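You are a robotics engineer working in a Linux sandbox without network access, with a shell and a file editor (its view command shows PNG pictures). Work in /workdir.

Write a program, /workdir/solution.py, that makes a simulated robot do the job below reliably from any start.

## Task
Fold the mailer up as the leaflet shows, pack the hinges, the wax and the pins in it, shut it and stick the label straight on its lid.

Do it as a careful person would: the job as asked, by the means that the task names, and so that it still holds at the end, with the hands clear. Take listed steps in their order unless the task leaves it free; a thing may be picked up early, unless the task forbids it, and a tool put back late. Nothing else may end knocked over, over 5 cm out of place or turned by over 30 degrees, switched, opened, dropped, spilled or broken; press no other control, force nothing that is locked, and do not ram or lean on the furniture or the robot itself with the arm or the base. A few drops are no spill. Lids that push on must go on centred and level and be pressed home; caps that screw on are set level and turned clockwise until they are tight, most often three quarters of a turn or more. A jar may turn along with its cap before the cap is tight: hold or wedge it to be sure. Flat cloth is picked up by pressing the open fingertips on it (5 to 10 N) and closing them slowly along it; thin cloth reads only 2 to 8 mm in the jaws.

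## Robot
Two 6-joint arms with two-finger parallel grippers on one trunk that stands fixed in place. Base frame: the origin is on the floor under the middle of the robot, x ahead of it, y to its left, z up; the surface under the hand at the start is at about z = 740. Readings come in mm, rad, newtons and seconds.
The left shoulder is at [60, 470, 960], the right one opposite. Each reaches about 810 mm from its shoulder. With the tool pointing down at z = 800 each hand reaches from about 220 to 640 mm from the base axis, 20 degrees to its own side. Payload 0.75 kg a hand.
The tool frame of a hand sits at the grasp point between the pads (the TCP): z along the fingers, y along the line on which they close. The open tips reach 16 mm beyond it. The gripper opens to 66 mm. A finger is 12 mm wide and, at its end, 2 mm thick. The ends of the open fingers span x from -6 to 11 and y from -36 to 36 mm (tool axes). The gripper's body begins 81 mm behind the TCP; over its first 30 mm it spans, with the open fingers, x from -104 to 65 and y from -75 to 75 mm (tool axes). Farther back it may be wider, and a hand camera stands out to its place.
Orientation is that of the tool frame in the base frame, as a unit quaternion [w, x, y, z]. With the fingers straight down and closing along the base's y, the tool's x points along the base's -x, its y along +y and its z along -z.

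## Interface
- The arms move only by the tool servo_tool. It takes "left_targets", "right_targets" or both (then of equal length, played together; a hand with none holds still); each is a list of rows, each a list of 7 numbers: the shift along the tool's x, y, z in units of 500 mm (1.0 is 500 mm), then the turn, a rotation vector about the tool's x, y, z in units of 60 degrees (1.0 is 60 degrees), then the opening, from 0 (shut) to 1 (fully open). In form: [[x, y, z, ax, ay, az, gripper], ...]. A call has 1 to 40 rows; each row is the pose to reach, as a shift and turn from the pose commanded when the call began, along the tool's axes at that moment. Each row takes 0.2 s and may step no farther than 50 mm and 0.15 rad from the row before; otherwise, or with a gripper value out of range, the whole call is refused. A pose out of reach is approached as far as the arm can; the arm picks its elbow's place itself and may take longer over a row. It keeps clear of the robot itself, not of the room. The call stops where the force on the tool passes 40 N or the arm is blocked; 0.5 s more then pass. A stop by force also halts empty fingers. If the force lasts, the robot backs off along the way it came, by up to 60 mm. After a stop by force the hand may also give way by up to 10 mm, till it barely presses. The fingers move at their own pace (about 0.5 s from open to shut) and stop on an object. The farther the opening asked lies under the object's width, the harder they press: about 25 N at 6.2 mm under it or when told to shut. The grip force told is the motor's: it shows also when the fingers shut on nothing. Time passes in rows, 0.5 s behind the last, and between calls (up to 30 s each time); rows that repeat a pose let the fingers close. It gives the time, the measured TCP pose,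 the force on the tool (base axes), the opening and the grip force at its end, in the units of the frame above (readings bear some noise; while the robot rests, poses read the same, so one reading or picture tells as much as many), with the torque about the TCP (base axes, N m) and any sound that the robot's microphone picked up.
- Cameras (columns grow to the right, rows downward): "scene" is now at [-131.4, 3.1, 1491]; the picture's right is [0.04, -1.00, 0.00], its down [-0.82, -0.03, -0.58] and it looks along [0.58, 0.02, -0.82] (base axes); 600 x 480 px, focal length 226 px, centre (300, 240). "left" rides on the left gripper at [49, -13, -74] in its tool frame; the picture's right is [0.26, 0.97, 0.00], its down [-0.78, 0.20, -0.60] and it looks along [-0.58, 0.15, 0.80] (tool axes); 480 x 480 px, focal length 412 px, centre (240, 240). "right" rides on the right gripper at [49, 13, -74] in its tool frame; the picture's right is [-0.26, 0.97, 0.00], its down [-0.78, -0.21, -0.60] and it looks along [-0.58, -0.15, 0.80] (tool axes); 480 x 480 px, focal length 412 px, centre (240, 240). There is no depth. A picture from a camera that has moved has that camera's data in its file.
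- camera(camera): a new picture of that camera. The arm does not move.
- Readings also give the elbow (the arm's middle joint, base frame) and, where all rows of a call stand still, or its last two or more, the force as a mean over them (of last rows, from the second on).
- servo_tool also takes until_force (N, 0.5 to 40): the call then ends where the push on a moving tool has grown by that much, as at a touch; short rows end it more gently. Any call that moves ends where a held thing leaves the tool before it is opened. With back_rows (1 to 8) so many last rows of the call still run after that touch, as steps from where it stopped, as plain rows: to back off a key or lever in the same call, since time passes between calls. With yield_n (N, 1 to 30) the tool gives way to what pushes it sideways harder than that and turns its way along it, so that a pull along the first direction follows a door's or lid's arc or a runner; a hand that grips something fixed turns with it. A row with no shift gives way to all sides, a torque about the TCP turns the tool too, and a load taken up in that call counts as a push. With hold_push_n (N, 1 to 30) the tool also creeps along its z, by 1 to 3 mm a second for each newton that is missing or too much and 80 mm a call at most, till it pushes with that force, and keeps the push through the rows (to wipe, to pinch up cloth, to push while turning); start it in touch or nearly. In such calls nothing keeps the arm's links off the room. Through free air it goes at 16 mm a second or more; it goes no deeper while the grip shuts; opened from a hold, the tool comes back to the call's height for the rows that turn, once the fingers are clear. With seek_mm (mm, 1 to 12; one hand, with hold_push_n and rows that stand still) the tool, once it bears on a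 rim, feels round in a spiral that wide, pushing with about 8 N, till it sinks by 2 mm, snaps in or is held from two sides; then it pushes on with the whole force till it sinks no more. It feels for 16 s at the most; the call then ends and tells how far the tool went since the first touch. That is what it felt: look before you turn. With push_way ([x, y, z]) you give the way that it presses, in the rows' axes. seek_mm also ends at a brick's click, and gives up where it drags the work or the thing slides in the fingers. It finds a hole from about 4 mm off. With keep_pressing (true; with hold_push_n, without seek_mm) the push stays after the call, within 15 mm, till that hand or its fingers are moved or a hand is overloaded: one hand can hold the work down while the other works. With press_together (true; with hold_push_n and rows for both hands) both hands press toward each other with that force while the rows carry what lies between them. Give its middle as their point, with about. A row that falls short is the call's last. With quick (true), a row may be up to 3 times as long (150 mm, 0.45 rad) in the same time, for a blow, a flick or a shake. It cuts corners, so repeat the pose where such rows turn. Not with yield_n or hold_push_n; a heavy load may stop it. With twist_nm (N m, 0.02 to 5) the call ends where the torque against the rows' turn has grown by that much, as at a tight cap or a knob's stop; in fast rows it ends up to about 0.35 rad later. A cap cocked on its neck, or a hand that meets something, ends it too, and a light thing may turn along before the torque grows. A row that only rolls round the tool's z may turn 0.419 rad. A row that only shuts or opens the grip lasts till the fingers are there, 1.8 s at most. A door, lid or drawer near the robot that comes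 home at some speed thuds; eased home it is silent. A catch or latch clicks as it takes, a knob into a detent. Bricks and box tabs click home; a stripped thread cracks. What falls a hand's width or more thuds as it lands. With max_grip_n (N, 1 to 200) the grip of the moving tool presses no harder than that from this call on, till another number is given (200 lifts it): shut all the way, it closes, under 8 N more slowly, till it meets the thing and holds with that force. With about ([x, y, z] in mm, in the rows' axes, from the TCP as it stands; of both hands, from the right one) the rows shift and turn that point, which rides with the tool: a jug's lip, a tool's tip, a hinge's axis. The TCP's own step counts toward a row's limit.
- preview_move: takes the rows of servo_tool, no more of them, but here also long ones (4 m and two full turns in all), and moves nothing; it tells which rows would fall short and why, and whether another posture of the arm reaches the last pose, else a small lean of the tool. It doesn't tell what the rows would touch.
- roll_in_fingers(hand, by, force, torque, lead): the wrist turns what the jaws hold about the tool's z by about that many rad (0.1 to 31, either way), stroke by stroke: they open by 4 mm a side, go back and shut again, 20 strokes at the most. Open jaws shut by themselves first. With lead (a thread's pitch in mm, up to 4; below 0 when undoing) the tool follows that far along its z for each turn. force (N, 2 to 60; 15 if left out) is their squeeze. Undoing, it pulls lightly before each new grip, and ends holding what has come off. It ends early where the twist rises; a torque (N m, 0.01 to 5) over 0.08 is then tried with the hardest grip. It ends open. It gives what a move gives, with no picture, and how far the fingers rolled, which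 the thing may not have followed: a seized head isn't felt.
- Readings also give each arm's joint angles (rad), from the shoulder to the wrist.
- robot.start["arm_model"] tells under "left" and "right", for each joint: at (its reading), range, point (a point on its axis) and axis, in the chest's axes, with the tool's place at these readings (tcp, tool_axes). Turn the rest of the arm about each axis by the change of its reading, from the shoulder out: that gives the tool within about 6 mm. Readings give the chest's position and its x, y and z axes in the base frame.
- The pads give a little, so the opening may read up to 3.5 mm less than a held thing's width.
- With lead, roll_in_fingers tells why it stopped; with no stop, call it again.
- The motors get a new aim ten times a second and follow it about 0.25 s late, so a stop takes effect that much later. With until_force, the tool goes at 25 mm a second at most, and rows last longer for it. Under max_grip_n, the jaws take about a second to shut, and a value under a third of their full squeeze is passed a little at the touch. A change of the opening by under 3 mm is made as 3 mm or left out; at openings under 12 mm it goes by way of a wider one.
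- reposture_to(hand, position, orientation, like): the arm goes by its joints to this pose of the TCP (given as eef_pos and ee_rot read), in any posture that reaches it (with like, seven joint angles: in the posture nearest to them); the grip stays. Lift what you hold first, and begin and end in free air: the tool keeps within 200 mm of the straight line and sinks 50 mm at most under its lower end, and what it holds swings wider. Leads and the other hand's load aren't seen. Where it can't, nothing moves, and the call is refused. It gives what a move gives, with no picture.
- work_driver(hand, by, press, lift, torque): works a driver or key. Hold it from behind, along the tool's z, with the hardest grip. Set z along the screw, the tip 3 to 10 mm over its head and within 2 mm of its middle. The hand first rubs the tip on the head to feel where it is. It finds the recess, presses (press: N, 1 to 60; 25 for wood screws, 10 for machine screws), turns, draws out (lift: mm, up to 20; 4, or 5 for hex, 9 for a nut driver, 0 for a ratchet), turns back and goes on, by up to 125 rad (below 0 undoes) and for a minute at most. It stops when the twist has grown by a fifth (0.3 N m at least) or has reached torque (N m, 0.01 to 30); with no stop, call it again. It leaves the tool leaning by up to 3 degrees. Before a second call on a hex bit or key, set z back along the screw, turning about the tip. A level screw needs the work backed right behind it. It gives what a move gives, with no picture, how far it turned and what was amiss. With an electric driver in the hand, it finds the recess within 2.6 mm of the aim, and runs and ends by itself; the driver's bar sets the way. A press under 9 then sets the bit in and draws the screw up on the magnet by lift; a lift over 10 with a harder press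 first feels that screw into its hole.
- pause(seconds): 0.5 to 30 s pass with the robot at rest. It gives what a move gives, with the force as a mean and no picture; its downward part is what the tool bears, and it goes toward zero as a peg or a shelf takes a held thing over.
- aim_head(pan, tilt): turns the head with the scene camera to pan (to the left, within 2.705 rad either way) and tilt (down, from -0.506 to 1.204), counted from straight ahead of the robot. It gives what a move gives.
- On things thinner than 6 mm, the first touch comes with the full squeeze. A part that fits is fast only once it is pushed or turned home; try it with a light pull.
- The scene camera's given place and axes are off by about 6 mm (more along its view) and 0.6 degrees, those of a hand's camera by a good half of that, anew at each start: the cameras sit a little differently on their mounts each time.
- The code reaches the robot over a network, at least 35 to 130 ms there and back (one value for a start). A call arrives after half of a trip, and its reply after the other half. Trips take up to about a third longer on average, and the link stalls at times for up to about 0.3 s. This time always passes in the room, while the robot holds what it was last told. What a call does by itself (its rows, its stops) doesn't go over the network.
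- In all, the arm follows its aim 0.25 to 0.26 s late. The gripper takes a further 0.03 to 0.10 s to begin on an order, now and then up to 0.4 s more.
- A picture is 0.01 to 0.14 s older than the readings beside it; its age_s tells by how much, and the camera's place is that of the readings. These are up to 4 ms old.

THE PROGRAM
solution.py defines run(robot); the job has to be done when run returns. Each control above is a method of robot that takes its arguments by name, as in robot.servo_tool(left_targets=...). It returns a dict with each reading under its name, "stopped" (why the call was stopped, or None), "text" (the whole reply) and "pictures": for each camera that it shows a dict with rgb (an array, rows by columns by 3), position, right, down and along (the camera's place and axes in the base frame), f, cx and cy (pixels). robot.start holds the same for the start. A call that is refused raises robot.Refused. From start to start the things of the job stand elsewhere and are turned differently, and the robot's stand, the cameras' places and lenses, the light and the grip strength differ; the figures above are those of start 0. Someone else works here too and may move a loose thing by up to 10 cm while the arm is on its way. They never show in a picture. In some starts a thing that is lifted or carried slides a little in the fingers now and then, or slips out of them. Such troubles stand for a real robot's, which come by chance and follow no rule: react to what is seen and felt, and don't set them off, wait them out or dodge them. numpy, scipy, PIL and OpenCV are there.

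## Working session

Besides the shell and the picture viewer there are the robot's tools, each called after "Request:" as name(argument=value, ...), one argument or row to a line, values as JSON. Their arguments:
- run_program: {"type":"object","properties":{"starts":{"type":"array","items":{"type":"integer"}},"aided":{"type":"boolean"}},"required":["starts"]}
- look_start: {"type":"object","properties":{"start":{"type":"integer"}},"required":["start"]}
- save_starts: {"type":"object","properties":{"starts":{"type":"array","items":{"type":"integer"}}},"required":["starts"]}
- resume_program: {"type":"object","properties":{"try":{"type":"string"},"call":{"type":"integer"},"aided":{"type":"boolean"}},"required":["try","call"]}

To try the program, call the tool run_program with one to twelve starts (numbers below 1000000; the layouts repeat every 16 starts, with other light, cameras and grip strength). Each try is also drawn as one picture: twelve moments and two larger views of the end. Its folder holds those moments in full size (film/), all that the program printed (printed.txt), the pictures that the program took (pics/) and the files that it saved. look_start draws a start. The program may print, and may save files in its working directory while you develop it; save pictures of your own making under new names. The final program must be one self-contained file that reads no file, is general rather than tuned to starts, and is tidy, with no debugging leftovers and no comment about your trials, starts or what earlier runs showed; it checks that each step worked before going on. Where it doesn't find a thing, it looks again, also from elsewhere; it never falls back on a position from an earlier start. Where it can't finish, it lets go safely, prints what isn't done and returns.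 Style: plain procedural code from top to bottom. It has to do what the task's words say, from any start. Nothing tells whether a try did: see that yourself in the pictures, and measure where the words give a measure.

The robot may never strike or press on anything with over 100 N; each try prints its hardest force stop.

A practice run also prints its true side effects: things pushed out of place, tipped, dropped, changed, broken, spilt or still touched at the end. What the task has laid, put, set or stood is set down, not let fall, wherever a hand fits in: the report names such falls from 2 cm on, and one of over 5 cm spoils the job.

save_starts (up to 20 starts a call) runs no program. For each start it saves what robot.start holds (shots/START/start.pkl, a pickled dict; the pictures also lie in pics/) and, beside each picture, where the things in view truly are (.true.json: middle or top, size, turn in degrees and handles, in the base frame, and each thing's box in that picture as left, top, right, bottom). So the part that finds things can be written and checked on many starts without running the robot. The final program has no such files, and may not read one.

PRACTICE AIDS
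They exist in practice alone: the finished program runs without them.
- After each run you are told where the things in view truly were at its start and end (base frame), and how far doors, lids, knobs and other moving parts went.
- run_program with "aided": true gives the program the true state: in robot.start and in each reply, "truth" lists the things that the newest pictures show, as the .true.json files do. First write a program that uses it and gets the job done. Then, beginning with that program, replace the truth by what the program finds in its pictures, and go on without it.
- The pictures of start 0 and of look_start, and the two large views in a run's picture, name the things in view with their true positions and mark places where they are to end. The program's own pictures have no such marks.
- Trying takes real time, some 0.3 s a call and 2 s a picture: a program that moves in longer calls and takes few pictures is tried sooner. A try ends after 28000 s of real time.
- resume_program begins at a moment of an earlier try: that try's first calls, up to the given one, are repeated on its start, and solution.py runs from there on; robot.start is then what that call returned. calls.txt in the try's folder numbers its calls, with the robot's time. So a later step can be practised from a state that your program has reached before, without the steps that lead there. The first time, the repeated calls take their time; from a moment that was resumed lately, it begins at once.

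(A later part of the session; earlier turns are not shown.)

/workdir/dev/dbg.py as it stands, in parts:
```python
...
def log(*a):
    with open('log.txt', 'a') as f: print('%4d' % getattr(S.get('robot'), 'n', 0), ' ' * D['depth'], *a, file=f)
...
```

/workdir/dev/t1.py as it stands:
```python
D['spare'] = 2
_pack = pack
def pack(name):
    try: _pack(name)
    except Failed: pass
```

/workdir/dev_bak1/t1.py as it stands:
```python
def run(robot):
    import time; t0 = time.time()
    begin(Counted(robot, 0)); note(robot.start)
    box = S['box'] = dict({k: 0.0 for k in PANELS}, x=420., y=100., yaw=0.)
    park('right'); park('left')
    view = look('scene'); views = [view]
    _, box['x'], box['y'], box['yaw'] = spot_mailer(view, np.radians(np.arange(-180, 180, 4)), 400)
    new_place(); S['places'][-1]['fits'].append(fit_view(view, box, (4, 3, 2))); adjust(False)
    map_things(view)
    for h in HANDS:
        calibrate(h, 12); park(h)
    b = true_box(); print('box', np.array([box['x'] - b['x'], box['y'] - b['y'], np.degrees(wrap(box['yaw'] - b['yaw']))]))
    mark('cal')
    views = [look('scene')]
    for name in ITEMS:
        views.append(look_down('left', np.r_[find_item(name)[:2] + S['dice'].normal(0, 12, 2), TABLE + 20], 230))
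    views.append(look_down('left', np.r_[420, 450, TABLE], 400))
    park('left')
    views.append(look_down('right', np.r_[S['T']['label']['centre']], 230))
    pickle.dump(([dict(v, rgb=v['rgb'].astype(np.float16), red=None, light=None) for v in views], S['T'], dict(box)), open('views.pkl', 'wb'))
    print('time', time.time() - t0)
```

```bash
cd /workdir; for s in 32 33 34 36 42 44; do python dev/sm.py "114_start$s" FOLD_FRONT PACK | sed 's/ [a-z]*[lr][0-9]*\/[0-9]*>[-0-9,]*/ sl/g' | cut -c1-250 | grep -v "^[0-9]* FOLD_EAR [^!]*$" | head -18; done
```

```text
== 114_start32 
237 FOLD_FRONT front 
237 PINCH_UP front sl =(365 77 165) sl =(362 74 -165) =(363 70 -164) fr6 
290 PINCH_UP front =(366 65 -165) fr18 ba79 ! row 2 (left hand): the held thing left the tool [] Sl1N[2 -2 -2] (375 24 -175) fr80 =(376 22 -176) fr72 
350 FOLD_FRONT front ! row 2 (right hand):  40 N  [] 
376 BACK_OUT =(376 -2 174) 
390 FOLD_FRONT front Sl9N[-4 -3 -2] (377 -5 173) fr154 fe--55 fe+-55 =(376 -5 173) fr91 fe+-29 
431 PINCH_UP inner-, inner+ sl =(396 61 113) fr86 ba74 li-36 fe--29 =(425 74 124) be+-19 i+18 
467 PINCH_UP inner- sl =(396 -1 60) =(399 4 60) i-18 
670 ROLL_SIDE -, + 
670 SQUARE_UP front, back =(406 14 -97) fr92 ba84 fe-74 be-82 Sl4N[-4 -1 -3] (406 12 -98) fe-89 be-89 o-86 t-48 i-55 ! None ['heard: click, click'] =(406 19 -97) ba88 i-88 
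752 ROLL_SIDE + sl =(333 -47 -90) sl =(334 -46 -90) Sr3N[3 0 -1] (335 -44 -89) o+84 t+58 i+34 =(339 -54 -91) o+50 t+58 i+35 
871 ROLL_SIDE + Sr3N[-2 -3 -1] (339 -53 -91) o+62 i+39 ! row 3 (left hand): the held thing left the tool [] =(323 -29 -83) fe+83 o+36 t+25 i+71 
957 ROLL_SIDE + sl =(332 -45 -90) sl =(334 -48 -90) Sr12N[-2 1 0] (334 -46 -89) fe+90 be+90 o+90 t+60 i+66 ! row 2 (right hand):  40 N  [] 
1016 BACK_OUT =(332 -49 -89) fe+87 o+50 t+47 i+58 
1031 BACK_OUT 
1035 END (332 -49 -89) front:89 b
== 114_start33 
219 FOLD_FRONT front 
219 PINCH_UP front =(389 -27 7) fr16 sl =(366 41 0) ba82 ! row 2 (right hand): the held thing left the tool [] Sr5N[3 -5 -1] (370 56 3) fr135 =(370 57 3) fr79 
288 FOLD_FRONT front ! row 1 (right hand):  40 N  [] 
314 BACK_OUT =(371 74 10) 
328 FOLD_FRONT front Sr12N[5 -4 1] (371 78 12) fr146 fe--28 fe+-28 =(370 79 12) fr88 fe--13 fe+-13 
368 PINCH_UP inner-, inner+ sl =(321 -1 -91) fr84 =(326 2 -92) i+15 
407 PINCH_UP inner- =(327 0 -91) i-14 
617 ROLL_SIDE -, + sl =(381 -3 -98) fr85 
635 SQUARE_UP back =(383 -4 -99) ba85 fe-76 be-83 Sl2N[-2 -1 -2] (384 -6 -99) fe-89 be-89 o-87 t-60 i-34 =(389 6 -99) fe-84 be-87 o-50 t-58 i-36 
727 ROLL_SIDE -, + Sl8N[-2 0 -2] (389 6 -100) be-104 o-91 =(399 5 -106) t-54 i-62 
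795 ROLL_SIDE -, + 
795 SQUARE_UP front, back =(399 5 -106) be-82 Sl5N[-2 0 -2] (399 3 -106) fe-101 be-100 o-91 
885 UNSEEN l  103.8 524.2 -128.8 
892 UNSEEN l 335.8 416.2 -88.8 
898 UNSEEN l 533.1 425.3 17.3  ( 
898 BACK_OUT 
900 END (291 -392 47 t14) front:
== 114_start34 
255 FOLD_FRONT front 
255 PINCH_UP front =(390 -49 3) fr18 sl =(386 42 0) ! row 2 (right hand): the held thing left the tool [] ! row 1 (right hand): the held thing left the tool [] Sr6N[3 -3 0] (391 54 2) fr140 ba79 fe--12 fe+-12 =(391 54 2) fr83 ba79 
323 FOLD_FRONT front ! row 2 (left hand):  40 N  [] 
346 BACK_OUT =(392 75 11) 
360 FOLD_FRONT front sl =(383 15 0) li-34 Sr15N[-1 11 12] (381 18 1) fr144 fe--22 fe+-22 =(377 18 0) fr70 fe--12 fe+-12 
423 PINCH_UP inner-, inner+ sl =(385 12 -105) fr85 =(389 12 -106) i+18 
460 PINCH_UP inner- sl =(416 16 -68) =(418 15 -67) i-18 
689 ROLL_SIDE -, + 
689 SQUARE_UP front, back =(411 -5 82) fr88 ba83 fe+67 be+69 Sl4N[2 -1 -2] (412 -6 81) fe+89 be+88 o+85 t+59 i+35 ! row 3 (right hand): the held thing left the tool [] ! None ['heard: click, click'] =(411 2 82) ba88 i+94 
771 ROLL_SIDE - sl =(396 142 89) sl =(403 150 90) Sr4N[-2 0 -2] (402 154 91) be-89 o-86 t-62 i-34 ! None ['heard: click, click'] =(404 144 91) i-92
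== 114_start36 
269 FOLD_FRONT front 
269 PINCH_UP front sl =(369 81 164) sl =(369 75 -165) =(371 72 -164) fr17 ! row 2 (left hand): the held thing left the tool [] Sl7N[-3 -1 1] (377 59 -169) fr142 ba82 fe--14 fe+-14 =(378 59 -170) fr85 ba82 fe--6 fe+-6 
358 PINCH_UP inner-, inner+ sl =(322 1 -90) =(322 1 -91) i+14 
393 PINCH_UP inner- =(326 -2 -90) i-16 
575 ROLL_SIDE -, + sl =(371 47 -36) fr83 sl =(338 47 -90) 
618 SQUARE_UP back =(339 47 -90) ba85 fe-81 Sl6N[-1 -1 -2] (339 43 -91) fe-88 o-85 t-13 i-92 ! None ['heard: click, click'] =(342 51 -89) fr88 i-94 
697 ROLL_SIDE + sl ! None ['left hand out of reach, approached as far as the arm can: row 5 (row 5: joint 5 at its end (1 is at the shoulder); short by 8.0 mm and 0.0 rad)'] =(370 -15 83) li-40 Sl2N[3 0 -1] (370 -18 82) o+85 t+60 i+33 ! None ['heard:
== 114_start42 
258 FOLD_FRONT front 
258 PINCH_UP front sl =(396 96 165) sl =(395 92 -165) ! row 12 (left hand): the held thing left the tool [] =(395 91 -164) fr6 ba83 
309 PINCH_UP front =(397 83 -165) fr18 ba73 li-38 be--24 be+-24 ! row 2 (left hand): the held thing left the tool [] Sl1N[-1 -2 -2] (407 40 -179) fr73 ba77 =(407 39 -179) fr72 ba77 
370 FOLD_FRONT front ! row 1 (left hand):  40 N  [] 
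396 BACK_OUT =(408 21 174) 
410 FOLD_FRONT front Sl15N[3 12 10] (407 21 174) fr144 fe--21 fe+-21 =(405 21 175) fe--10 fe+-10 
454 PINCH_UP inner-, inner+ sl =(459 45 142) =(460 39 141) i+18 
488 PINCH_UP inner- sl =(412 47 67) fr86 sl =(411 -12 53) =(411 -9 53) i-18 
742 ROLL_SIDE -, + sl =(352 37 -97) fr85 
760 SQUARE_UP back =(355 36 -98) ba83 fe-83 Sl2N[-2 -2 -2] (355 34 -98) fe-89 be-89 o-87 t-58 i-32 ! None ['heard: click, click'] =(356 39 -97) ba88 i-91 
835 ROLL_SIDE + sl =(368 -15 90) sl =(368 -16 82) Sl3N[2 0 -2] (367 -18 82) o+85 t+60 i+34 =(369 -3 81) fr89 o+50 t+58 i+37 
951 ROLL_SIDE + Sl6N[0 0 -1] (369 -4 81) o+86 t+87 ! None ['heard: click, click'] =(372 1 81) i+91
== 114_start44 
254 FOLD_FRONT front 
254 PINCH_UP front =(367 -19 0) fr17 sl =(367 54 0) ba84 sl =(370 60 0) ! row 2 (right hand): the held thing left the tool [] Sr5N[3 -2 0] (374 75 3) fr138 fe--8 fe+-8 =(374 75 3) fr81 
341 FOLD_FRONT front Sr16N[9 -3 10] (377 88 9) fr114 ! row 6 (right hand): the held thing left the tool [] ! row 6 (right hand): the arm was blocked [] 
372 BACK_OUT =(378 75 7) fr67 
386 FOLD_FRONT front ! row 3 (right hand): the held thing left the tool [] Sr2N[-1 -1 -1] (377 114 21) fr83 =(376 115 21) fr81 
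430 PINCH_UP inner-, inner+ sl =(325 2 -90) ba78 =(329 8 -92) i+16 
470 PINCH_UP inner- =(332 7 -90) i-16 
573 FOLD_EAR back ear+, front ea sl ! row 24 (right hand): the arm was blocked [] 
583 BACK_OUT =(386 38 -3) fr82 li-39 sl =(399 12 82) Sl2N[1 2 0] (398 11 82) be+149 =(397 9 82) be+89 
676 ROLL_SIDE -, + 
676 SQUARE_UP front, back =(395 6 82) fr82 ba88 fe+70 be+72 Sl2N[2 0 -1] (394 3 82) fe+88 be+89 o+84 t+62 i+31 ! None ['heard: click, click'] =(394 11 82) fr88 i+92 
762 ROLL_SIDE - sl =(386 178 89) Sr3N[-1 -1 -1] (387 182 90) o-86 t-61 i-30 ! None ['heard: click, click'] =(389 173 90) i-89
```

```bash
cd /workdir; python dev/sm.py '114_start32' 790 850 w,grip,by,err | cut -c1-170 | sed -n 3,14p; python dev/sm.py '114_start33' 650 700 w,grip,by,err | cut -c1-170 | head -14; python dev/sm.py '114_start42' 870 925 w,grip,by,err | cut -c1-170 | head -14
```

```text
822 w m r [80 24 54] [ 2 0 -4] F [ 2 2 17] g0/22 l [-34 -14 1] [-4 0 -1] F [ 5 3 18] g0/20 | [-1 0] 1 o-90 t-91 i-88 o+82 t+90 i+20 
825 w m r [80 24 54] [ 2 0 -4] F [ 3 0 18] g0/23 l [ 74 -26 90] [-2 -2 1] F [-7 -4 0] g66/0 | [-1 0] 1 t-91 o+83 t+90 i+19 
830 w m r [79 24 54] [ 1 0 -4] F [ 4 0 21] g0/23 l [ 77 -24 61] [-2 0 2] F [-7 -5 3] g66/0 | [-1 0] 1 t-91 i-88 o+83 t+87 i+27 
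832 w m r [78 24 55] [ 0 0 -3] F [ 2 0 18] g0/23 l [ 85 -23 46] [-3 1 0] F [-11 -3 3] g66/0 | [-1 0] 1 i-88 o+86 t+77 i+58 
834 w m r [77 23 53] [-1 -1 -5] F [-3 4 14] g0/23 l [ 87 -24 37] [0 0 2] F [3 1 7] g43/5 | [-1 0] 1 i-88 o+89 t+98 i+49 
836 w m r [79 23 72] [ 1 -1 0] F [-2 2 -4] g0/23 l [ 88 -25 36] [ 1 -1 2] F [1 1 5] g42/2 | [2 1] -1 i-88 o+89 t+98 i+48 
838 w m r [79 24 73] [1 0 1] F [-2 3 -4] g0/22 l [101 -20 43] [ 0 4 14] F [-9 -4 16] g22/10 | [9 4] 0 i-88 o+90 t+99 i+60 grip l 17.3 29.2 
840 w j r [79 23 74] [ 1 -1 2] F [-2 3 -3] g0/23 l [104 -19 46] [ 3 5 17] F [-6 -3 17] g17/29 | [11 5] 0 i-88 o+89 t+98 i+61 
842 w j r [79 23 74] [ 1 -1 2] F [-1 2 -3] g0/23 l [104 -19 46] [ 3 5 17] F [-4 -2 17] g18/9 | [11 5] 0 i-88 o+89 t+98 i+61 
844 w m r [78 26 58] [0 2 0] F [ 2 -2 3] g0/22 l [104 -19 46] [ 3 5 17] F [-4 -1 16] g18/8 | [11 5] 0 t-91 o+89 t+98 i+61 
846 w m r [81 23 52] [ 3 -1 -6] F [ 0 3 11] g0/22 l [104 -19 46] [ 3 5 17] F [-3 0 15] g18/8 | [11 5] 0 i-88 o+89 t+98 i+61 
848 w m r [81 23 52] [ 3 -1 -6] F [-5 5 11] g0/22 l [104 -19 46] [ 3 5 17] F [-2 -1 16] g18/8 | [11 5] 0 i-88 o+89 t+98 i+61 
== 114_start33 
659 w m l [-226 25 11] [-1 1 1] F [-1 -4 3] g0/0 r [ 32 -15 0] [ 2 -1 -2] F [-4 1 18] g0/26 | [-1 3] 0 Sl2N[-2 -1 -2] (384 -6 -99) fe-89 be-89 o-87 t-60 i-34 
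681 w m l [-78 23 54] [ 0 -1 -4] F [-3 0 19] g0/0 r [ 33 -14 0] [ 3 0 -2] F [-3 1 17] g0/25 | [1 5] 0 o-88 t-95 i-20 
684 w m l [-78 23 54] [ 0 -1 -4] F [-1 2 18] g0/0 r [-76 -24 90] [0 0 1] F [ 4 -3 1] g66/0 | [1 5] 0 o-88 t-96 i-20 
689 w m l [-77 23 54] [ 1 -1 -4] F [-2 1 18] g0/0 r [-79 -25 61] [-1 -1 1] F [ 3 -2 2] g66/0 | [1 5] 0 o-88 t-97 i-20 
691 w m l [-77 23 54] [ 1 -1 -4] F [-2 1 17] g0/0 r [-87 -24 47] [0 0 1] F [ 6 -2 2] g66/0 | [1 5] 0 o-88 t-97 i-35 
693 w m l [-77 23 54] [ 1 -1 -4] F [ 1 5 18] g0/0 r [-86 -25 33] [ 1 -1 -2] F [-5 0 9] g49/4 | [1 5] 0 o-89 t-98 i-49 
695 w m l [-80 24 71] [-2 0 -1] F [ 2 5 -5] g0/0 r [-88 -27 34] [-1 -3 0] F [-1 0 6] g43/3 | [0 4] 0 o-89 t-98 i-52 
697 w m l [-80 24 71] [-2 0 -1] F [ 1 4 -4] g0/0 r [-104 -20 44] [-3 4 15] F [10 -4 17] g21/12 | [-10 9] 0 o-89 t-98 i-63 grip r 17.9 33.1 
699 w j l [-80 24 72] [-2 0 0] F [ 1 3 -3] g0/0 r [-106 -20 46] [-5 4 17] F [10 -3 19] g18/33 | [-11 9] 0 o-89 t-96 i-64
== 114_start42 seen r [-1.9 0.8 0.2] [0.8, 0.8] (368 -16 82) by left 0.47 
884 w m l [225 24 10] [1 0 0] F [0 4 3] g0/25 r [-32 -14 1] [-2 0 -1] F [ 5 -2 16] g0/25 | [-1 -1] 0 o-90 t-88 i-91 Sl3N[2 0 -2] (367 -18 82) o+85 t+60 i+34 
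904 w m l [81 24 54] [ 3 0 -4] F [ 5 1 22] g0/25 r [-34 -14 1] [-4 0 -1] F [ 6 -3 17] g0/25 | [-3 -1] 0 o-90 t-88 i-91 o+83 t+90 i+20 
907 w m l [80 25 54] [ 2 1 -4] F [ 4 -1 20] g0/25 r [ 77 -22 90] [0 2 1] F [-5 4 2] g66/0 | [-3 -1] 0 o+84 t+91 i+18 
912 w m l [79 25 55] [ 1 1 -3] F [ 4 1 23] g0/25 r [ 78 -25 62] [-1 -1 2] F [-8 4 4] g66/1 | [-3 -1] 0 t-88 o+84 t+88 i+26 
914 w m l [78 25 55] [ 0 1 -3] F [ 1 -2 18] g0/25 r [ 86 -25 46] [-2 -1 0] F [-7 3 4] g66/0 | [-2 -1] 0 o+87 t+88 i+47 
916 w m l [76 25 53] [-2 1 -5] F [-2 -3 15] g0/25 r [ 88 -24 35] [1 0 1] F [ 2 -2 6] g43/4 | [-2 -1] 0 o+89 t+98 i+50 
918 w m l [80 25 69] [ 2 1 -3] F [-3 -4 -5] g0/25 r [ 89 -20 35] [2 4 1] F [ 2 -1 6] g42/2 | [1 3] 0 o+89 t+98 i+50 
920 w m l [80 25 69] [ 2 1 -3] F [-2 -4 -3] g0/26 r [104 -27 45] [ 3 -3 15] F [-10 6 19] g22/12 | [10 -3] 0 o+89 t+97 i+64 grip r 15.5 32.1 
922 w j l [80 25 71] [ 2 1 -1] F [-2 -1 -3] g0/25 r [106 -29 49] [ 5 -5 19] F [-7 3 19] g16/32 | [12 -3] 0 o+89 t+95 i+65 
924 w j l [80 25 71] [ 2 1 -1] F [-2 -3 -3] g0/25 r [106 -28 47] [ 5 -4 18] F [-5 1 18] g18/8 | [12 -3] 0 o+89 t+95 i+66
```

```bash
cd /workdir; cat > dev/rl.py <<'E'
import sys, re, glob
for f in sorted(glob.glob('/workdir/runs/%s/log.txt' % sys.argv[1])):
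    L = open(f).read().split('\n'); idx = [i for i, l in enumerate(L) if 'ROLL_SIDE' in l] + [len(L)]
    for a, b in zip(idx, idx[1:]):
        seg = L[a:b]
        k = next((i for i, l in enumerate(seg) if re.match(r' *\d+ +stroke', l)), None)
        if k is None: continue
        W = [re.sub(' +', ' ', l).replace('[ ', '[') for l in seg[k:] if re.match(r' *\d+ +w ', l)]
        if not W: continue
        end = '+' if int(re.search(r'\[(-?\d+)', W[0])[1]) > 0 else '-'
        def ang(l): return '/'.join((re.search(r' %s\%s:?(-?\d+)' % (c, end), l) or [0, '?'])[1] for c in 'oti')
        def zs(l): return re.findall(r'[lr] \[-?\d+ -?\d+ (-?\d+)\]', l)
        click = next((i for i, l in enumerate([l for l in seg[k:] if re.match(r' *\d+ +(w |!)', l)]) if 'click' in l), None)
        print(f.split('/')[-2][4:], end, W[0].split()[3], ang(seg[k]), '| pin z', zs(W[0])[0], 'Fz', re.search(r'F \[\S+ \S+ (-?\d+)', W[0])[1], ang(W[0]), '|', *[ang(l) for l in W[3:8]], '| z', zs(W[min(7, len(W) - 1)])[-1], re.findall(r'g\d+/\d+', W[min(7, len(W) - 1)])[-1], 'CLICK %d' % click if click else 'no')
E
python dev/rl.py '114_*'; python dev/rl.py '113_start25'
```

```text
start32 - l 86/48/55 | pin z 55 Fz 19 85/88/24 | 88/91/43 89/97/54 89/97/56 90/74/106 90/71/109 | z 37 g19/28 CLICK 9
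start32 + r 84/58/34 | pin z 54 Fz 17 82/90/20 | 86/77/58 89/98/49 89/98/48 90/99/60 89/98/61 | z 46 g17/29 no
start32 + r 62/?/39 | pin z 55 Fz 20 66/?/53 | 68/62/55 68/65/52 45/?/39 50/83/35 51/81/35 | z 43 g2/29 no
start33 - l 87/60/34 | pin z 54 Fz 19 88/95/20 | 88/97/35 89/98/49 89/98/52 89/98/63 89/96/64 | z 46 g18/33 no
start33 - l 91/60/36 | pin z 55 Fz 28 93/66/35 | 91/76/70 90/82/83 90/82/83 90/68/112 90/65/114 | z 39 g19/31 no
start33 - l 91/55/62 | pin z 30 Fz 1 92/54/62 | 58/28/89 58/24/94 59/16/102 59/13/105 58/14/104 | z 54 g0/25 no
start34 + l 85/59/35 | pin z 56 Fz 18 86/80/26 | 88/92/40 88/93/56 89/93/57 90/72/108 90/72/109 | z 40 g18/31 CLICK 11
start34 - r 86/62/34 | pin z 55 Fz 17 85/93/19 | 88/98/39 89/98/51 89/98/54 90/81/100 90/81/100 | z 37 g19/32 CLICK 6
start36 - l 85/13/92 | pin z 61 Fz 23 90/12/88 | 85/59/79 88/78/75 88/72/81 90/70/110 90/68/112 | z 36 g19/28 CLICK 11
start36 + l 85/60/33 | pin z 54 Fz 20 84/93/16 | 88/91/45 89/98/49 89/98/50 89/71/103 90/72/108 | z 40 g17/28 CLICK 10
start42 - l 87/58/32 | pin z 55 Fz 21 88/87/21 | 89/92/41 90/93/55 90/94/56 90/70/108 90/65/114 | z 38 g18/30 CLICK 10
start42 + l 85/60/34 | pin z 54 Fz 22 83/90/20 | 87/88/47 89/98/50 89/98/50 89/97/64 89/95/65 | z 49 g16/32 no
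start42 + l 86/87/35 | pin z 55 Fz 24 91/98/35 | 91/98/39 91/98/52 90/98/55 90/74/106 90/74/106 | z 35 g20/30 CLICK 9
start44 + l 84/62/31 | pin z 55 Fz 19 86/78/27 | 88/88/45 88/90/58 88/90/58 90/69/109 90/67/112 | z 38 g18/33 CLICK 11
start44 - r 86/61/30 | pin z 55 Fz 17 83/90/19 | 88/98/40 89/98/55 89/98/54 90/78/102 90/77/104 | z 36 g20/31 CLICK 8
start25 - l 84/61/35 | pin z 56 Fz 22 88/75/28 | 89/81/53 90/82/68 89/83/69 90/69/111 90/67/113 | z 35 g19/32 CLICK 10
start25 + l 86/65/31 | pin z 55 Fz 20 86/95/16 | 88/98/35 89/98/53 89/98/54 90/80/100 90/77/104 | z 37 g18/33 CLICK 10
```

```bash
cd /workdir; ls; wc -l dev/p*.py dev/dbg.py dev/t1.py; ls runs | tail -15
```

```text
all_scene.png
dev
dev_bak1
m.png
m2.png
pics
runs
shots
solution.py
start0
   145 dev/p1_kin.py
   193 dev/p2_move.py
    75 dev/p3_model.py
   277 dev/p4_see.py
   131 dev/p5_plan.py
   268 dev/p6_jobs.py
   113 dev/p7_look.py
   359 dev/p8_fold.py
   218 dev/p91_label.py
    34 dev/p99_run.py
   143 dev/p9_pack.py
   176 dev/dbg.py
     5 dev/t1.py
  2137 total
113_start5
113_start7
113_start8
114_start32
114_start33
114_start34
114_start35
114_start36
114_start37
114_start38
114_start39
114_start41
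114_start42
114_start44
114_start47
```

```bash
cd /workdir; cat dev/p1_kin.py dev/p2_move.py dev/p3_model.py
```

```text
import numpy as np
import cv2
from scipy.ndimage import map_coordinates
from scipy.optimize import least_squares
from scipy.spatial import cKDTree
from scipy.spatial.transform import Rotation as Rot

HANDS = ('left', 'right')
SIDE = {'left': 1, 'right': -1}
TABLE = 740.0
UP = np.array([0.0, 0.0, 1.0])
DOWN = np.diag([-1.0, 1.0, -1.0])
JOINTS = [0, 1, 3, 4, 5, 6]
STIFFNESS = np.array([50.0, 265.0, 227.0, 14.0, 40.0, 10.0])
LAG = np.radians([0.14, 0.75, 0.44, 0.18, 0.18, 0.16])
TIP = np.array([2.0, 0.0, 16.0])
BODY = np.array([(x, y, z) for xs, ys, zs in (((-18, 25), (-76, 76), (-100, -76)), ((62,), (-25, 25), (-92, -74)), ((-108,), (-28, 0, 28), (-138, -98)), ((-25, 29), (-58, 58), (-48,)))
                 for x in xs for y in ys for z in zs], float)
S = {}


class Failed(Exception):
    pass


class Bumped(Exception):
    pass


def unit(v):
    v = np.asarray(v, float)
    return v / np.linalg.norm(v)


def expm(v):
    return cv2.Rodrigues(np.asarray(v, float))[0]


def logm(R):
    return Rot.from_matrix(R).as_rotvec()


def turn(axis, degrees):
    return expm(unit(axis) * np.radians(degrees))


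def rot_y(a):
    c, s, R = np.cos(a), np.sin(a), np.zeros(np.shape(a) + (3, 3))
    R[..., 1, 1], R[..., 0, 0], R[..., 2, 2], R[..., 0, 2], R[..., 2, 0] = 1, c, c, s, -s
    return R


def rot_z(a):
    c, s, R = np.cos(a), np.sin(a), np.zeros(np.shape(a) + (3, 3))
    R[..., 2, 2], R[..., 0, 0], R[..., 1, 1], R[..., 1, 0], R[..., 0, 1] = 1, c, c, s, -s
    return R


def wrap(a, period=2 * np.pi):
    return (a + period / 2) % period - period / 2


def frame(z, x_hint):
    z = unit(z)
    x = unit(np.asarray(x_hint, float) - z * np.dot(x_hint, z))
    return np.array([x, np.cross(z, x), z]).T


def shoulder(h):
    return np.array([60.0, 470.0 * SIDE[h], 960.0])


def fk(h, q):
    s = -SIDE[h]
    upper = rot_z(s * q[0]) @ rot_y(q[1])
    fore = upper @ rot_y(q[2])
    R = fore @ rot_z(s * q[3]) @ rot_y(q[4]) @ rot_z(s * q[5])
    return shoulder(h) + upper @ [59.55, 0, 300] + 300 * fore[:, 2] + 200 * R[:, 2], R


def ik(h, p, R, like=None):
    """Joint angles for one pose or an array of poses; with like, the solution nearest to those angles."""
    s = -SIDE[h]
    x, y, z = np.moveaxis(p - 200 * R[..., 2] - shoulder(h), -1, 0)
    upper, crank = np.hypot(59.55, 300), np.arctan2(59.55, 300)
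    bend = np.arccos(np.clip((x * x + y * y + z * z - upper ** 2 - 300 ** 2) / (600 * upper), -1, 1))
    waist = np.arctan2(y, x)
    lean = np.arctan2(np.hypot(x, y), z) - np.arctan2(300 * np.sin(bend), upper + 300 * np.cos(bend)) - crank
    W = (rot_z(waist) @ rot_y(lean + bend + crank)).swapaxes(-1, -2) @ R
    a, b, c = np.arctan2(W[..., 1, 2], W[..., 0, 2]), np.arccos(np.clip(W[..., 2, 2], -1, 1)), np.arctan2(W[..., 2, 1], -W[..., 2, 0])
    q = np.stack([s * waist, lean, bend + crank, s * a, b, s * c], -1)
    if like is None:
        return q
    both = [q, q * [1, 1, 1, 1, -1, 1] + [0, 0, 0, np.pi, 0, np.pi]]
    return min((like + wrap(x - like) for x in both), key=lambda x: np.abs(x - like).sum())


def true_fk(h, q, cal=None):
    """The tool's real pose at these joint readings; cal holds joint zeros, shoulder and camera mount errors."""
    cal = S['cal'][h] if cal is None else cal
    p, R = fk(h, q + cal[:6])
    B = expm(cal[9:12])
    return B @ (p - shoulder(h)) + shoulder(h) + cal[6:9], B @ R


def true_ik(h, p, R, like=None):
    cal = S['cal'][h]
    B = expm(cal[9:12])
    near = None if like is None else like + cal[:6]
    return ik(h, B.T @ (p - shoulder(h) - cal[6:9]) + shoulder(h), B.T @ R, near) - cal[:6]


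def read_pose(reply, h):
    w, x, y, z = reply[h + '_ee_rot']
    return np.array(reply[h + '_eef_pos'], float), Rot.from_quat([x, y, z, w]).as_matrix()


def joints(h, reply=None):
    reply = S['reply'] if reply is None else reply
    return ik(h, *read_pose(reply, h), np.array(reply[h + '_joint angles'])[JOINTS])


def where(h, point=TIP):
    p, R = true_fk(h, joints(h))
    return p + R @ point


def sag(q):
    """How far the arm's own weight bends its joints."""
    elbow, forearm = 0.06 * np.cos(q[1]) + 0.3 * np.sin(q[1]), 0.3 * np.sin(q[1] + q[2])
    return np.array([0.04, 1.25 + 15 * elbow + 3 * forearm, 0.87 + 3 * forearm, 0, 0, 0]) / STIFFNESS


def jacobian(h, q, point=np.zeros(3)):
    """How a point of the tool moves (mm) and the tool turns for each joint's radian."""
    s = -SIDE[h]
    upper = rot_z(s * q[0]) @ rot_y(q[1])
    fore = upper @ rot_y(q[2])
    rolled = fore @ rot_z(s * q[3])
    p, R = fk(h, q)
    elbow, wrist = shoulder(h) + upper @ [59.55, 0, 300], p - 200 * R[:, 2]
    axes = np.array([s * UP, upper[:, 1], upper[:, 1], s * fore[:, 2], rolled[:, 1], s * R[:, 2]])
    pivots = np.array([shoulder(h), shoulder(h), elbow, wrist, wrist, wrist])
    return np.vstack([np.cross(axes, p + R @ point - pivots).T, axes.T])


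def begin(robot):
    S.update(robot=robot, reply=robot.start, cal={'scene': np.zeros(6)}, places=[], clicks=0, unsure=set(), trained=[], items={},
             green={name: np.array([-0.18, -0.1]) for name in PRIOR}, warmth={name: [] for name in PRIOR},
             dice=np.random.default_rng(1), sent={}, aim={}, grip={}, push={}, way={}, trim={}, bent={}, mount={})
    for h in HANDS:
        p, R = read_pose(robot.start, h)
        pic = robot.start['pictures'][h]
        S['cal'][h] = np.zeros(18)
        S['grip'][h], S['way'][h], S['trim'][h] = 1.0, np.zeros(6), np.zeros(6)
        S['mount'][h] = (R.T @ (pic['position'] - p), R.T @ pic_axes(pic))
        take_stock(h)


def take_stock(h):
    """At the start and after a stop, a hand's command is known only roughly, from where the hand is."""
    S['aim'][h], S['push'][h], S['bent'][h] = joints(h), np.zeros(3), np.zeros(6)
    S['sent'][h] = fk(h, S['aim'][h] - 0.75 * sag(S['aim'][h]))
    S['unsure'].add(h)


def set_anew(h):
    """In free air: gives the robot a command that is known exactly."""
    q = S['aim'][h] - sag(S['aim'][h])
    p, R = S['sent'][h] = fk(h, q)
    call('reposture_to', hand=h, position=p.tolist(), orientation=np.roll(Rot.from_matrix(R).as_quat(), 1).tolist(), like=np.insert(q, 2, 0).tolist())
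    S['unsure'].remove(h)


def call(tool, **arguments):
    """Uses one of the robot's controls, keeps its readings, and counts the clicks that were heard."""
    S['reply'] = getattr(S['robot'], tool)(**arguments)
    S['clicks'] += S['reply']['text'].count('click')
    return S['reply']


def pic_axes(pic):
    return Rot.from_matrix(np.array([pic['right'], pic['down'], pic['along']]).T).as_matrix()


def aimed(h):
    return true_fk(h, S['aim'][h])


def at(point, R, tool_point=TIP, grip=None, push=(0, 0, 0)):
    """A way point: a point of the tool at a point of the room, pushing there with a force (N)."""
    return np.asarray(point, float) - R @ tool_point, R, grip, np.asarray(push, float), tool_point


def trace(h, points, step, after=None):
    """Rows of joint angles, opening and extra deflection along straight lines through the way points."""
    q, grip, push = after[:3] if after else (S['aim'][h], S['grip'][h], S['push'][h])
    p, R = true_fk(h, q)
    rows = []
    for p1, R1, grip1, push1, tool_point in points:
        spin = logm(R.T @ R1)
        a, b = p + R @ tool_point, p1 + R1 @ tool_point
        n = int(np.ceil(max(1, np.linalg.norm(b - a) / step, np.linalg.norm(spin) / min(0.11, step / 120), np.linalg.norm(push1 - push) / 4)))
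        grip = grip if grip1 is None else grip1
        for t in np.arange(1, n + 1) / n:
            Rt, force = R @ expm(spin * t), push + (push1 - push) * t
            q = true_ik(h, a + (b - a) * t - Rt @ tool_point, Rt, q)
            rows.append((q, grip, force, jacobian(h, q, tool_point)[:3].T @ force / 1000 / STIFFNESS))
        p, R, push = p1, R1, push1
    return rows


def bearable(h, q, way, deflection):
    """The share of a push that can be given without a stop for force, since the joints' friction counts toward that."""
    friction, push = 1000 * np.linalg.lstsq(jacobian(h, q).T, (STIFFNESS * [LAG * way, deflection]).T, rcond=None)[0][:3].T
    return next((share for share in (1, 0.9, 0.8, 0.7, 0.6) if np.linalg.norm(friction + share * push) < 33), 0.5)


def lead(h, rows):
    """Poses to command for the rows: each joint is led by the lag that its friction causes, and by what its weight and the push bend it."""
    (p0, R0), q0, bent, way, steps = S['sent'][h], S['aim'][h], S['bent'][h], S['way'][h], []
    for (q, grip, force, deflection), (next_q, *_) in zip(rows, rows[1:] + rows[-1:]):
        motion = 3 * (next_q - q0) if force.any() else q - q0
        way = np.clip(way + (motion + 0.3 * (deflection - bent)) / np.radians(0.06), -1, 1)
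        p, R = fk(h, q + way * LAG - sag(q) + S['trim'][h] + deflection * bearable(h, q, way, deflection))
        spin = logm(R0.T @ R)
        n = int(max(np.linalg.norm(p - p0) / 48, np.linalg.norm(spin) / 0.145)) + 1
        steps += [(p0 + (p - p0) * t, R0 @ expm(spin * t), min(float(grip), 1)) for t in np.arange(1, n + 1) / n]
        p0, R0, q0, bent = p, R, q, deflection
    S['aim'][h], S['way'][h], S['grip'][h], S['push'][h], S['bent'][h] = q, way, grip, force, bent
    return steps


def play(rows, **options):
    """Sends each hand its rows, spread over the same time. Tells whether all were played."""
    steps = {h: lead(h, rows[h]) for h in rows}
    count = max(map(len, steps.values()))
    for first in range(0, count, 40):
        targets = {}
        for h in steps:
            (p0, R0), part = S['sent'][h], [steps[h][k * len(steps[h]) // count] for k in range(first, min(first + 40, count))]
            targets[h + '_targets'] = [[*map(float, R0.T @ (p - p0) / 500), *map(float, logm(R0.T @ R) / np.radians(60)), grip] for p, R, grip in part]
            S['sent'][h] = part[-1][:2]
        reply = call('servo_tool', **targets, **options)
        if reply['stopped'] or 'short by' in reply['text']:
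            return halted(rows, reply)
    return True


def halted(moving, reply):
    """A hand that lost what it held or fell short can go on; a stop by force is a bump."""
    stop = reply['stopped'] or ''
    for h in HANDS:
        if h in moving or h in stop:
            take_stock(h)
        elif stop:
            S['unsure'].add(h)
    if 'limit' in stop or 'blocked' in stop:
        raise Bumped(stop)
    return False


def together(points, step=9):
    return play({h: trace(h, points[h], step) for h in points})


def move(h, *points, step=25, **options):
    return play({h: trace(h, points, step)}, **options)


def settle(h, tolerance=0.8, tries=3):
    """In free air: steers the joints on to their aim."""
    goal = S['aim'][h]
    for k in range(tries):
        q = joints(h)
        if np.linalg.norm(fk(h, goal)[0] - fk(h, q)[0]) < tolerance:
            break
        short = np.sign(goal - q) == np.sign(S['way'][h])
        S['trim'][h] = S['trim'][h] + np.clip(goal - q, -0.02, 0.02) * short
        S['aim'][h] = q
        play({h: [(goal, S['grip'][h], np.zeros(3), np.zeros(6))]})
    S['trim'][h] = np.zeros(6)


def jaws(h, width, force=200):
    """Only opens or shuts the grip, and gives the opening that it comes to."""
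    S['grip'][h] = width / 66
    return call('servo_tool', **{h + '_targets': [[0, 0, 0, 0, 0, 0, width / 66]]}, max_grip_n=force)[h + '_gripper_width']


def wait(seconds):
    call('pause', seconds=seconds)


def travel(h, *points, lift=None, step=25, **options):
    """Rises till the hand is over all that is near, crosses by turning the joints, and comes down through the way points."""
    height = max(rims(S['box'])[0][:, 2].max() + 25, TABLE + 110)
    lift = lift or (lambda p, R: height - (p + np.vstack([BODY, TIP]) @ R.T)[:, 2].min())

    def lifted(p, R):
        return p + UP * max(lift(p, R), 0), R

    q0, q1 = true_ik(h, *lifted(*aimed(h)), S['aim'][h]), true_ik(h, *lifted(*points[0][:2]))
    n = int(np.ceil(max(1, np.abs(q1 - q0) @ [14, 12, 10, 8, 8, 7.5] * 0.75, np.abs(q1 - q0).max() * 9)))
    middles = np.linspace(q0, q1, n + 1)
    poses = [true_fk(h, q) for q in middles]
    lifts = np.array([lift(p, R) for p, R in poses])
    lifts = np.maximum((lifts - 12 * np.maximum(np.abs(np.arange(n + 1)[:, None] - np.arange(n + 1)) - 1, 0)).max(1), 0)
    clear = at(poses[0][0] + lifts[0] * UP, poses[0][1], np.zeros(3))
    if h in S['unsure']:
        move(h, clear)
        set_anew(h)
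    rows = trace(h, [clear], 30)
    grip = S['grip'][h] if points[0][2] is None else points[0][2]
    rows += [(true_ik(h, p + up * UP, R, q), grip, np.zeros(3), np.zeros(6)) for q, (p, R), up in zip(middles[1:], poses[1:], lifts[1:])]
    return play({h: rows + trace(h, points, step, rows[-1])}, **options)


def park(h):
    home = at([230, 480 * SIDE[h], 1060], DOWN, grip=1)
    if np.linalg.norm(aimed(h)[0] - home[0]) > 25:
        travel(h, home)


def back_out():
    """Both hands let go, draw back the way they point, and park."""
    for h in sorted(HANDS, key=lambda hand: -where(hand)[2]):
        for _ in range(3):
            try:
                p, R = true_fk(h, joints(h))
                S['trim'][h] = np.zeros(6)
                if p[2] < TABLE + 220:
                    jaws(h, min(S['reply'][h + '_gripper_width'] + 12, 66))
                    move(h, at(p - 3 * R[:, 2], R, np.zeros(3)), at(p - 60 * R[:, 2] + 20 * UP, R, np.zeros(3)), step=12)
                park(h)
                break
            except (Bumped, S['robot'].Refused):
                pass
# Panels of the blank: parent, a point of the crease (u, v), the way away from the crease, and the panel's length.
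PANELS = {'front': ('floor', (0, -54), (0, -1), 55), 'back': ('floor', (0, 54), (0, 1), 55),
          'lid': ('back', (0, 109), (0, 1), 104.5), 'tuck': ('lid', (0, 213.5), (0, 1), 48.5)}
for end, sign in (('-', -1), ('+', 1)):
    PANELS.update({'front ear' + end: ('front', (95 * sign, -75), (sign, 0), 48), 'back ear' + end: ('back', (95 * sign, 75), (sign, 0), 48),
                   'outer' + end: ('floor', (98 * sign, 0), (sign, 0), 55), 'top' + end: ('outer' + end, (153 * sign, 0), (sign, 0), 7),
                   'inner' + end: ('top' + end, (160 * sign, 0), (sign, 0), 52), 'wing' + end: ('lid', (87 * sign, 173), (sign, 0), 46)})


def placed(panel, box=None):
    """Turn and shift that take a panel's points from the flat layout (u, v, w over the card's middle) to the room."""
    box = S['box'] if box is None else box
    if panel == 'floor':
        return rot_z(box['yaw']), np.array([box['x'], box['y'], TABLE + 1.5])
    parent, point, way, _ = PANELS[panel]
    R, p = placed(parent, box)
    fold, point = expm(np.radians(box[panel]) * np.array([way[1], -way[0], 0])), np.array([*point, 0.0])
    return R @ fold, p + R @ (point - fold @ point)


def spot(panel, u, v, w=0.0, box=None):
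    R, p = placed(panel, box)
    return p + R @ [u, v, w]


def crease(panel, along=0.0, box=None):
    """A point of the crease, the way out over the unfolded panel, the parent's normal and the axis of folding."""
    parent, point, way, _ = PANELS[panel]
    R, p = placed(parent, box)
    out, axis = R @ [*way, 0.0], R @ [way[1], -way[0], 0.0]
    return p + R @ [*point, 0.0] + along * axis, out, R[:, 2], axis


def both_halves(half):
    return half + [(-u, v) for u, v in half[::-1] if u]


SHAPES = {'floor': both_halves([(98, -54), (98, 54)]), 'front': both_halves([(0, -97), (8, -100), (12, -109), (95, -109), (95, -54)]),
          'back': both_halves([(95, 54), (95, 109)]), 'lid': both_halves([(87, 109), (87, 213.5)]),
          'tuck': both_halves([(83, 213.5), (83, 240), (80, 251), (72, 259), (61, 262)])}
for end, sign in (('-', -1), ('+', 1)):
    EAR = [(95, 56), (143, 58), (143, 90), (120, 104), (95, 106)]
    for name, shape in (('back ear', EAR), ('front ear', [(u, -v) for u, v in EAR]), ('outer', [(98, -54), (153, -54), (153, 54), (98, 54)]),
                        ('top', [(153, -51), (160, -51), (160, 51), (153, 51)]),
                        ('inner', [(160, -51), (212, -48), (212, -39), (214, -38), (214, -18), (212, -17), (212, 17), (214, 18), (214, 38), (212, 39), (212, 48), (160, 51)]),
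                        ('wing', [(87, 110), (100, 114), (112, 124), (124, 140), (133, 156), (133, 191), (87, 206)])):
        SHAPES[name + end] = [(u * sign, v) for u, v in shape]


def rim_points(shape, step=4.0):
    """Points along the longer edges of a shape, and the edges' directions there."""
    points, ways = [], []
    for a, b in zip(np.array(shape, float), np.roll(shape, -1, 0)):
        length = np.linalg.norm(b - a)
        for t in np.linspace(2.5, length - 2.5, int(length / step)) if length > 8 else []:
            points.append([*(a + (b - a) * t / length), 0])
            ways.append([*((b - a) / length), 0])
    return np.array(points), np.array(ways)


RIMS = {panel: rim_points(shape) for panel, shape in SHAPES.items()}
RIM_OWNER = np.concatenate([[panel] * len(RIMS[panel][0]) for panel in RIMS])


def rims(box):
    """All rim points of the mailer in the room, with their edges' directions and their panels' normals."""
    poses = {panel: placed(panel, box) for panel in RIMS}
    return (np.vstack([RIMS[k][0] @ R.T + p for k, (R, p) in poses.items()]), np.vstack([RIMS[k][1] @ R.T for k, (R, p) in poses.items()]),
            np.vstack([np.tile(R[:, 2], (len(RIMS[k][0]), 1)) for k, (R, p) in poses.items()]))


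def at_origin(box):
    return dict(box, x=0.0, y=0.0, yaw=0.0)
```

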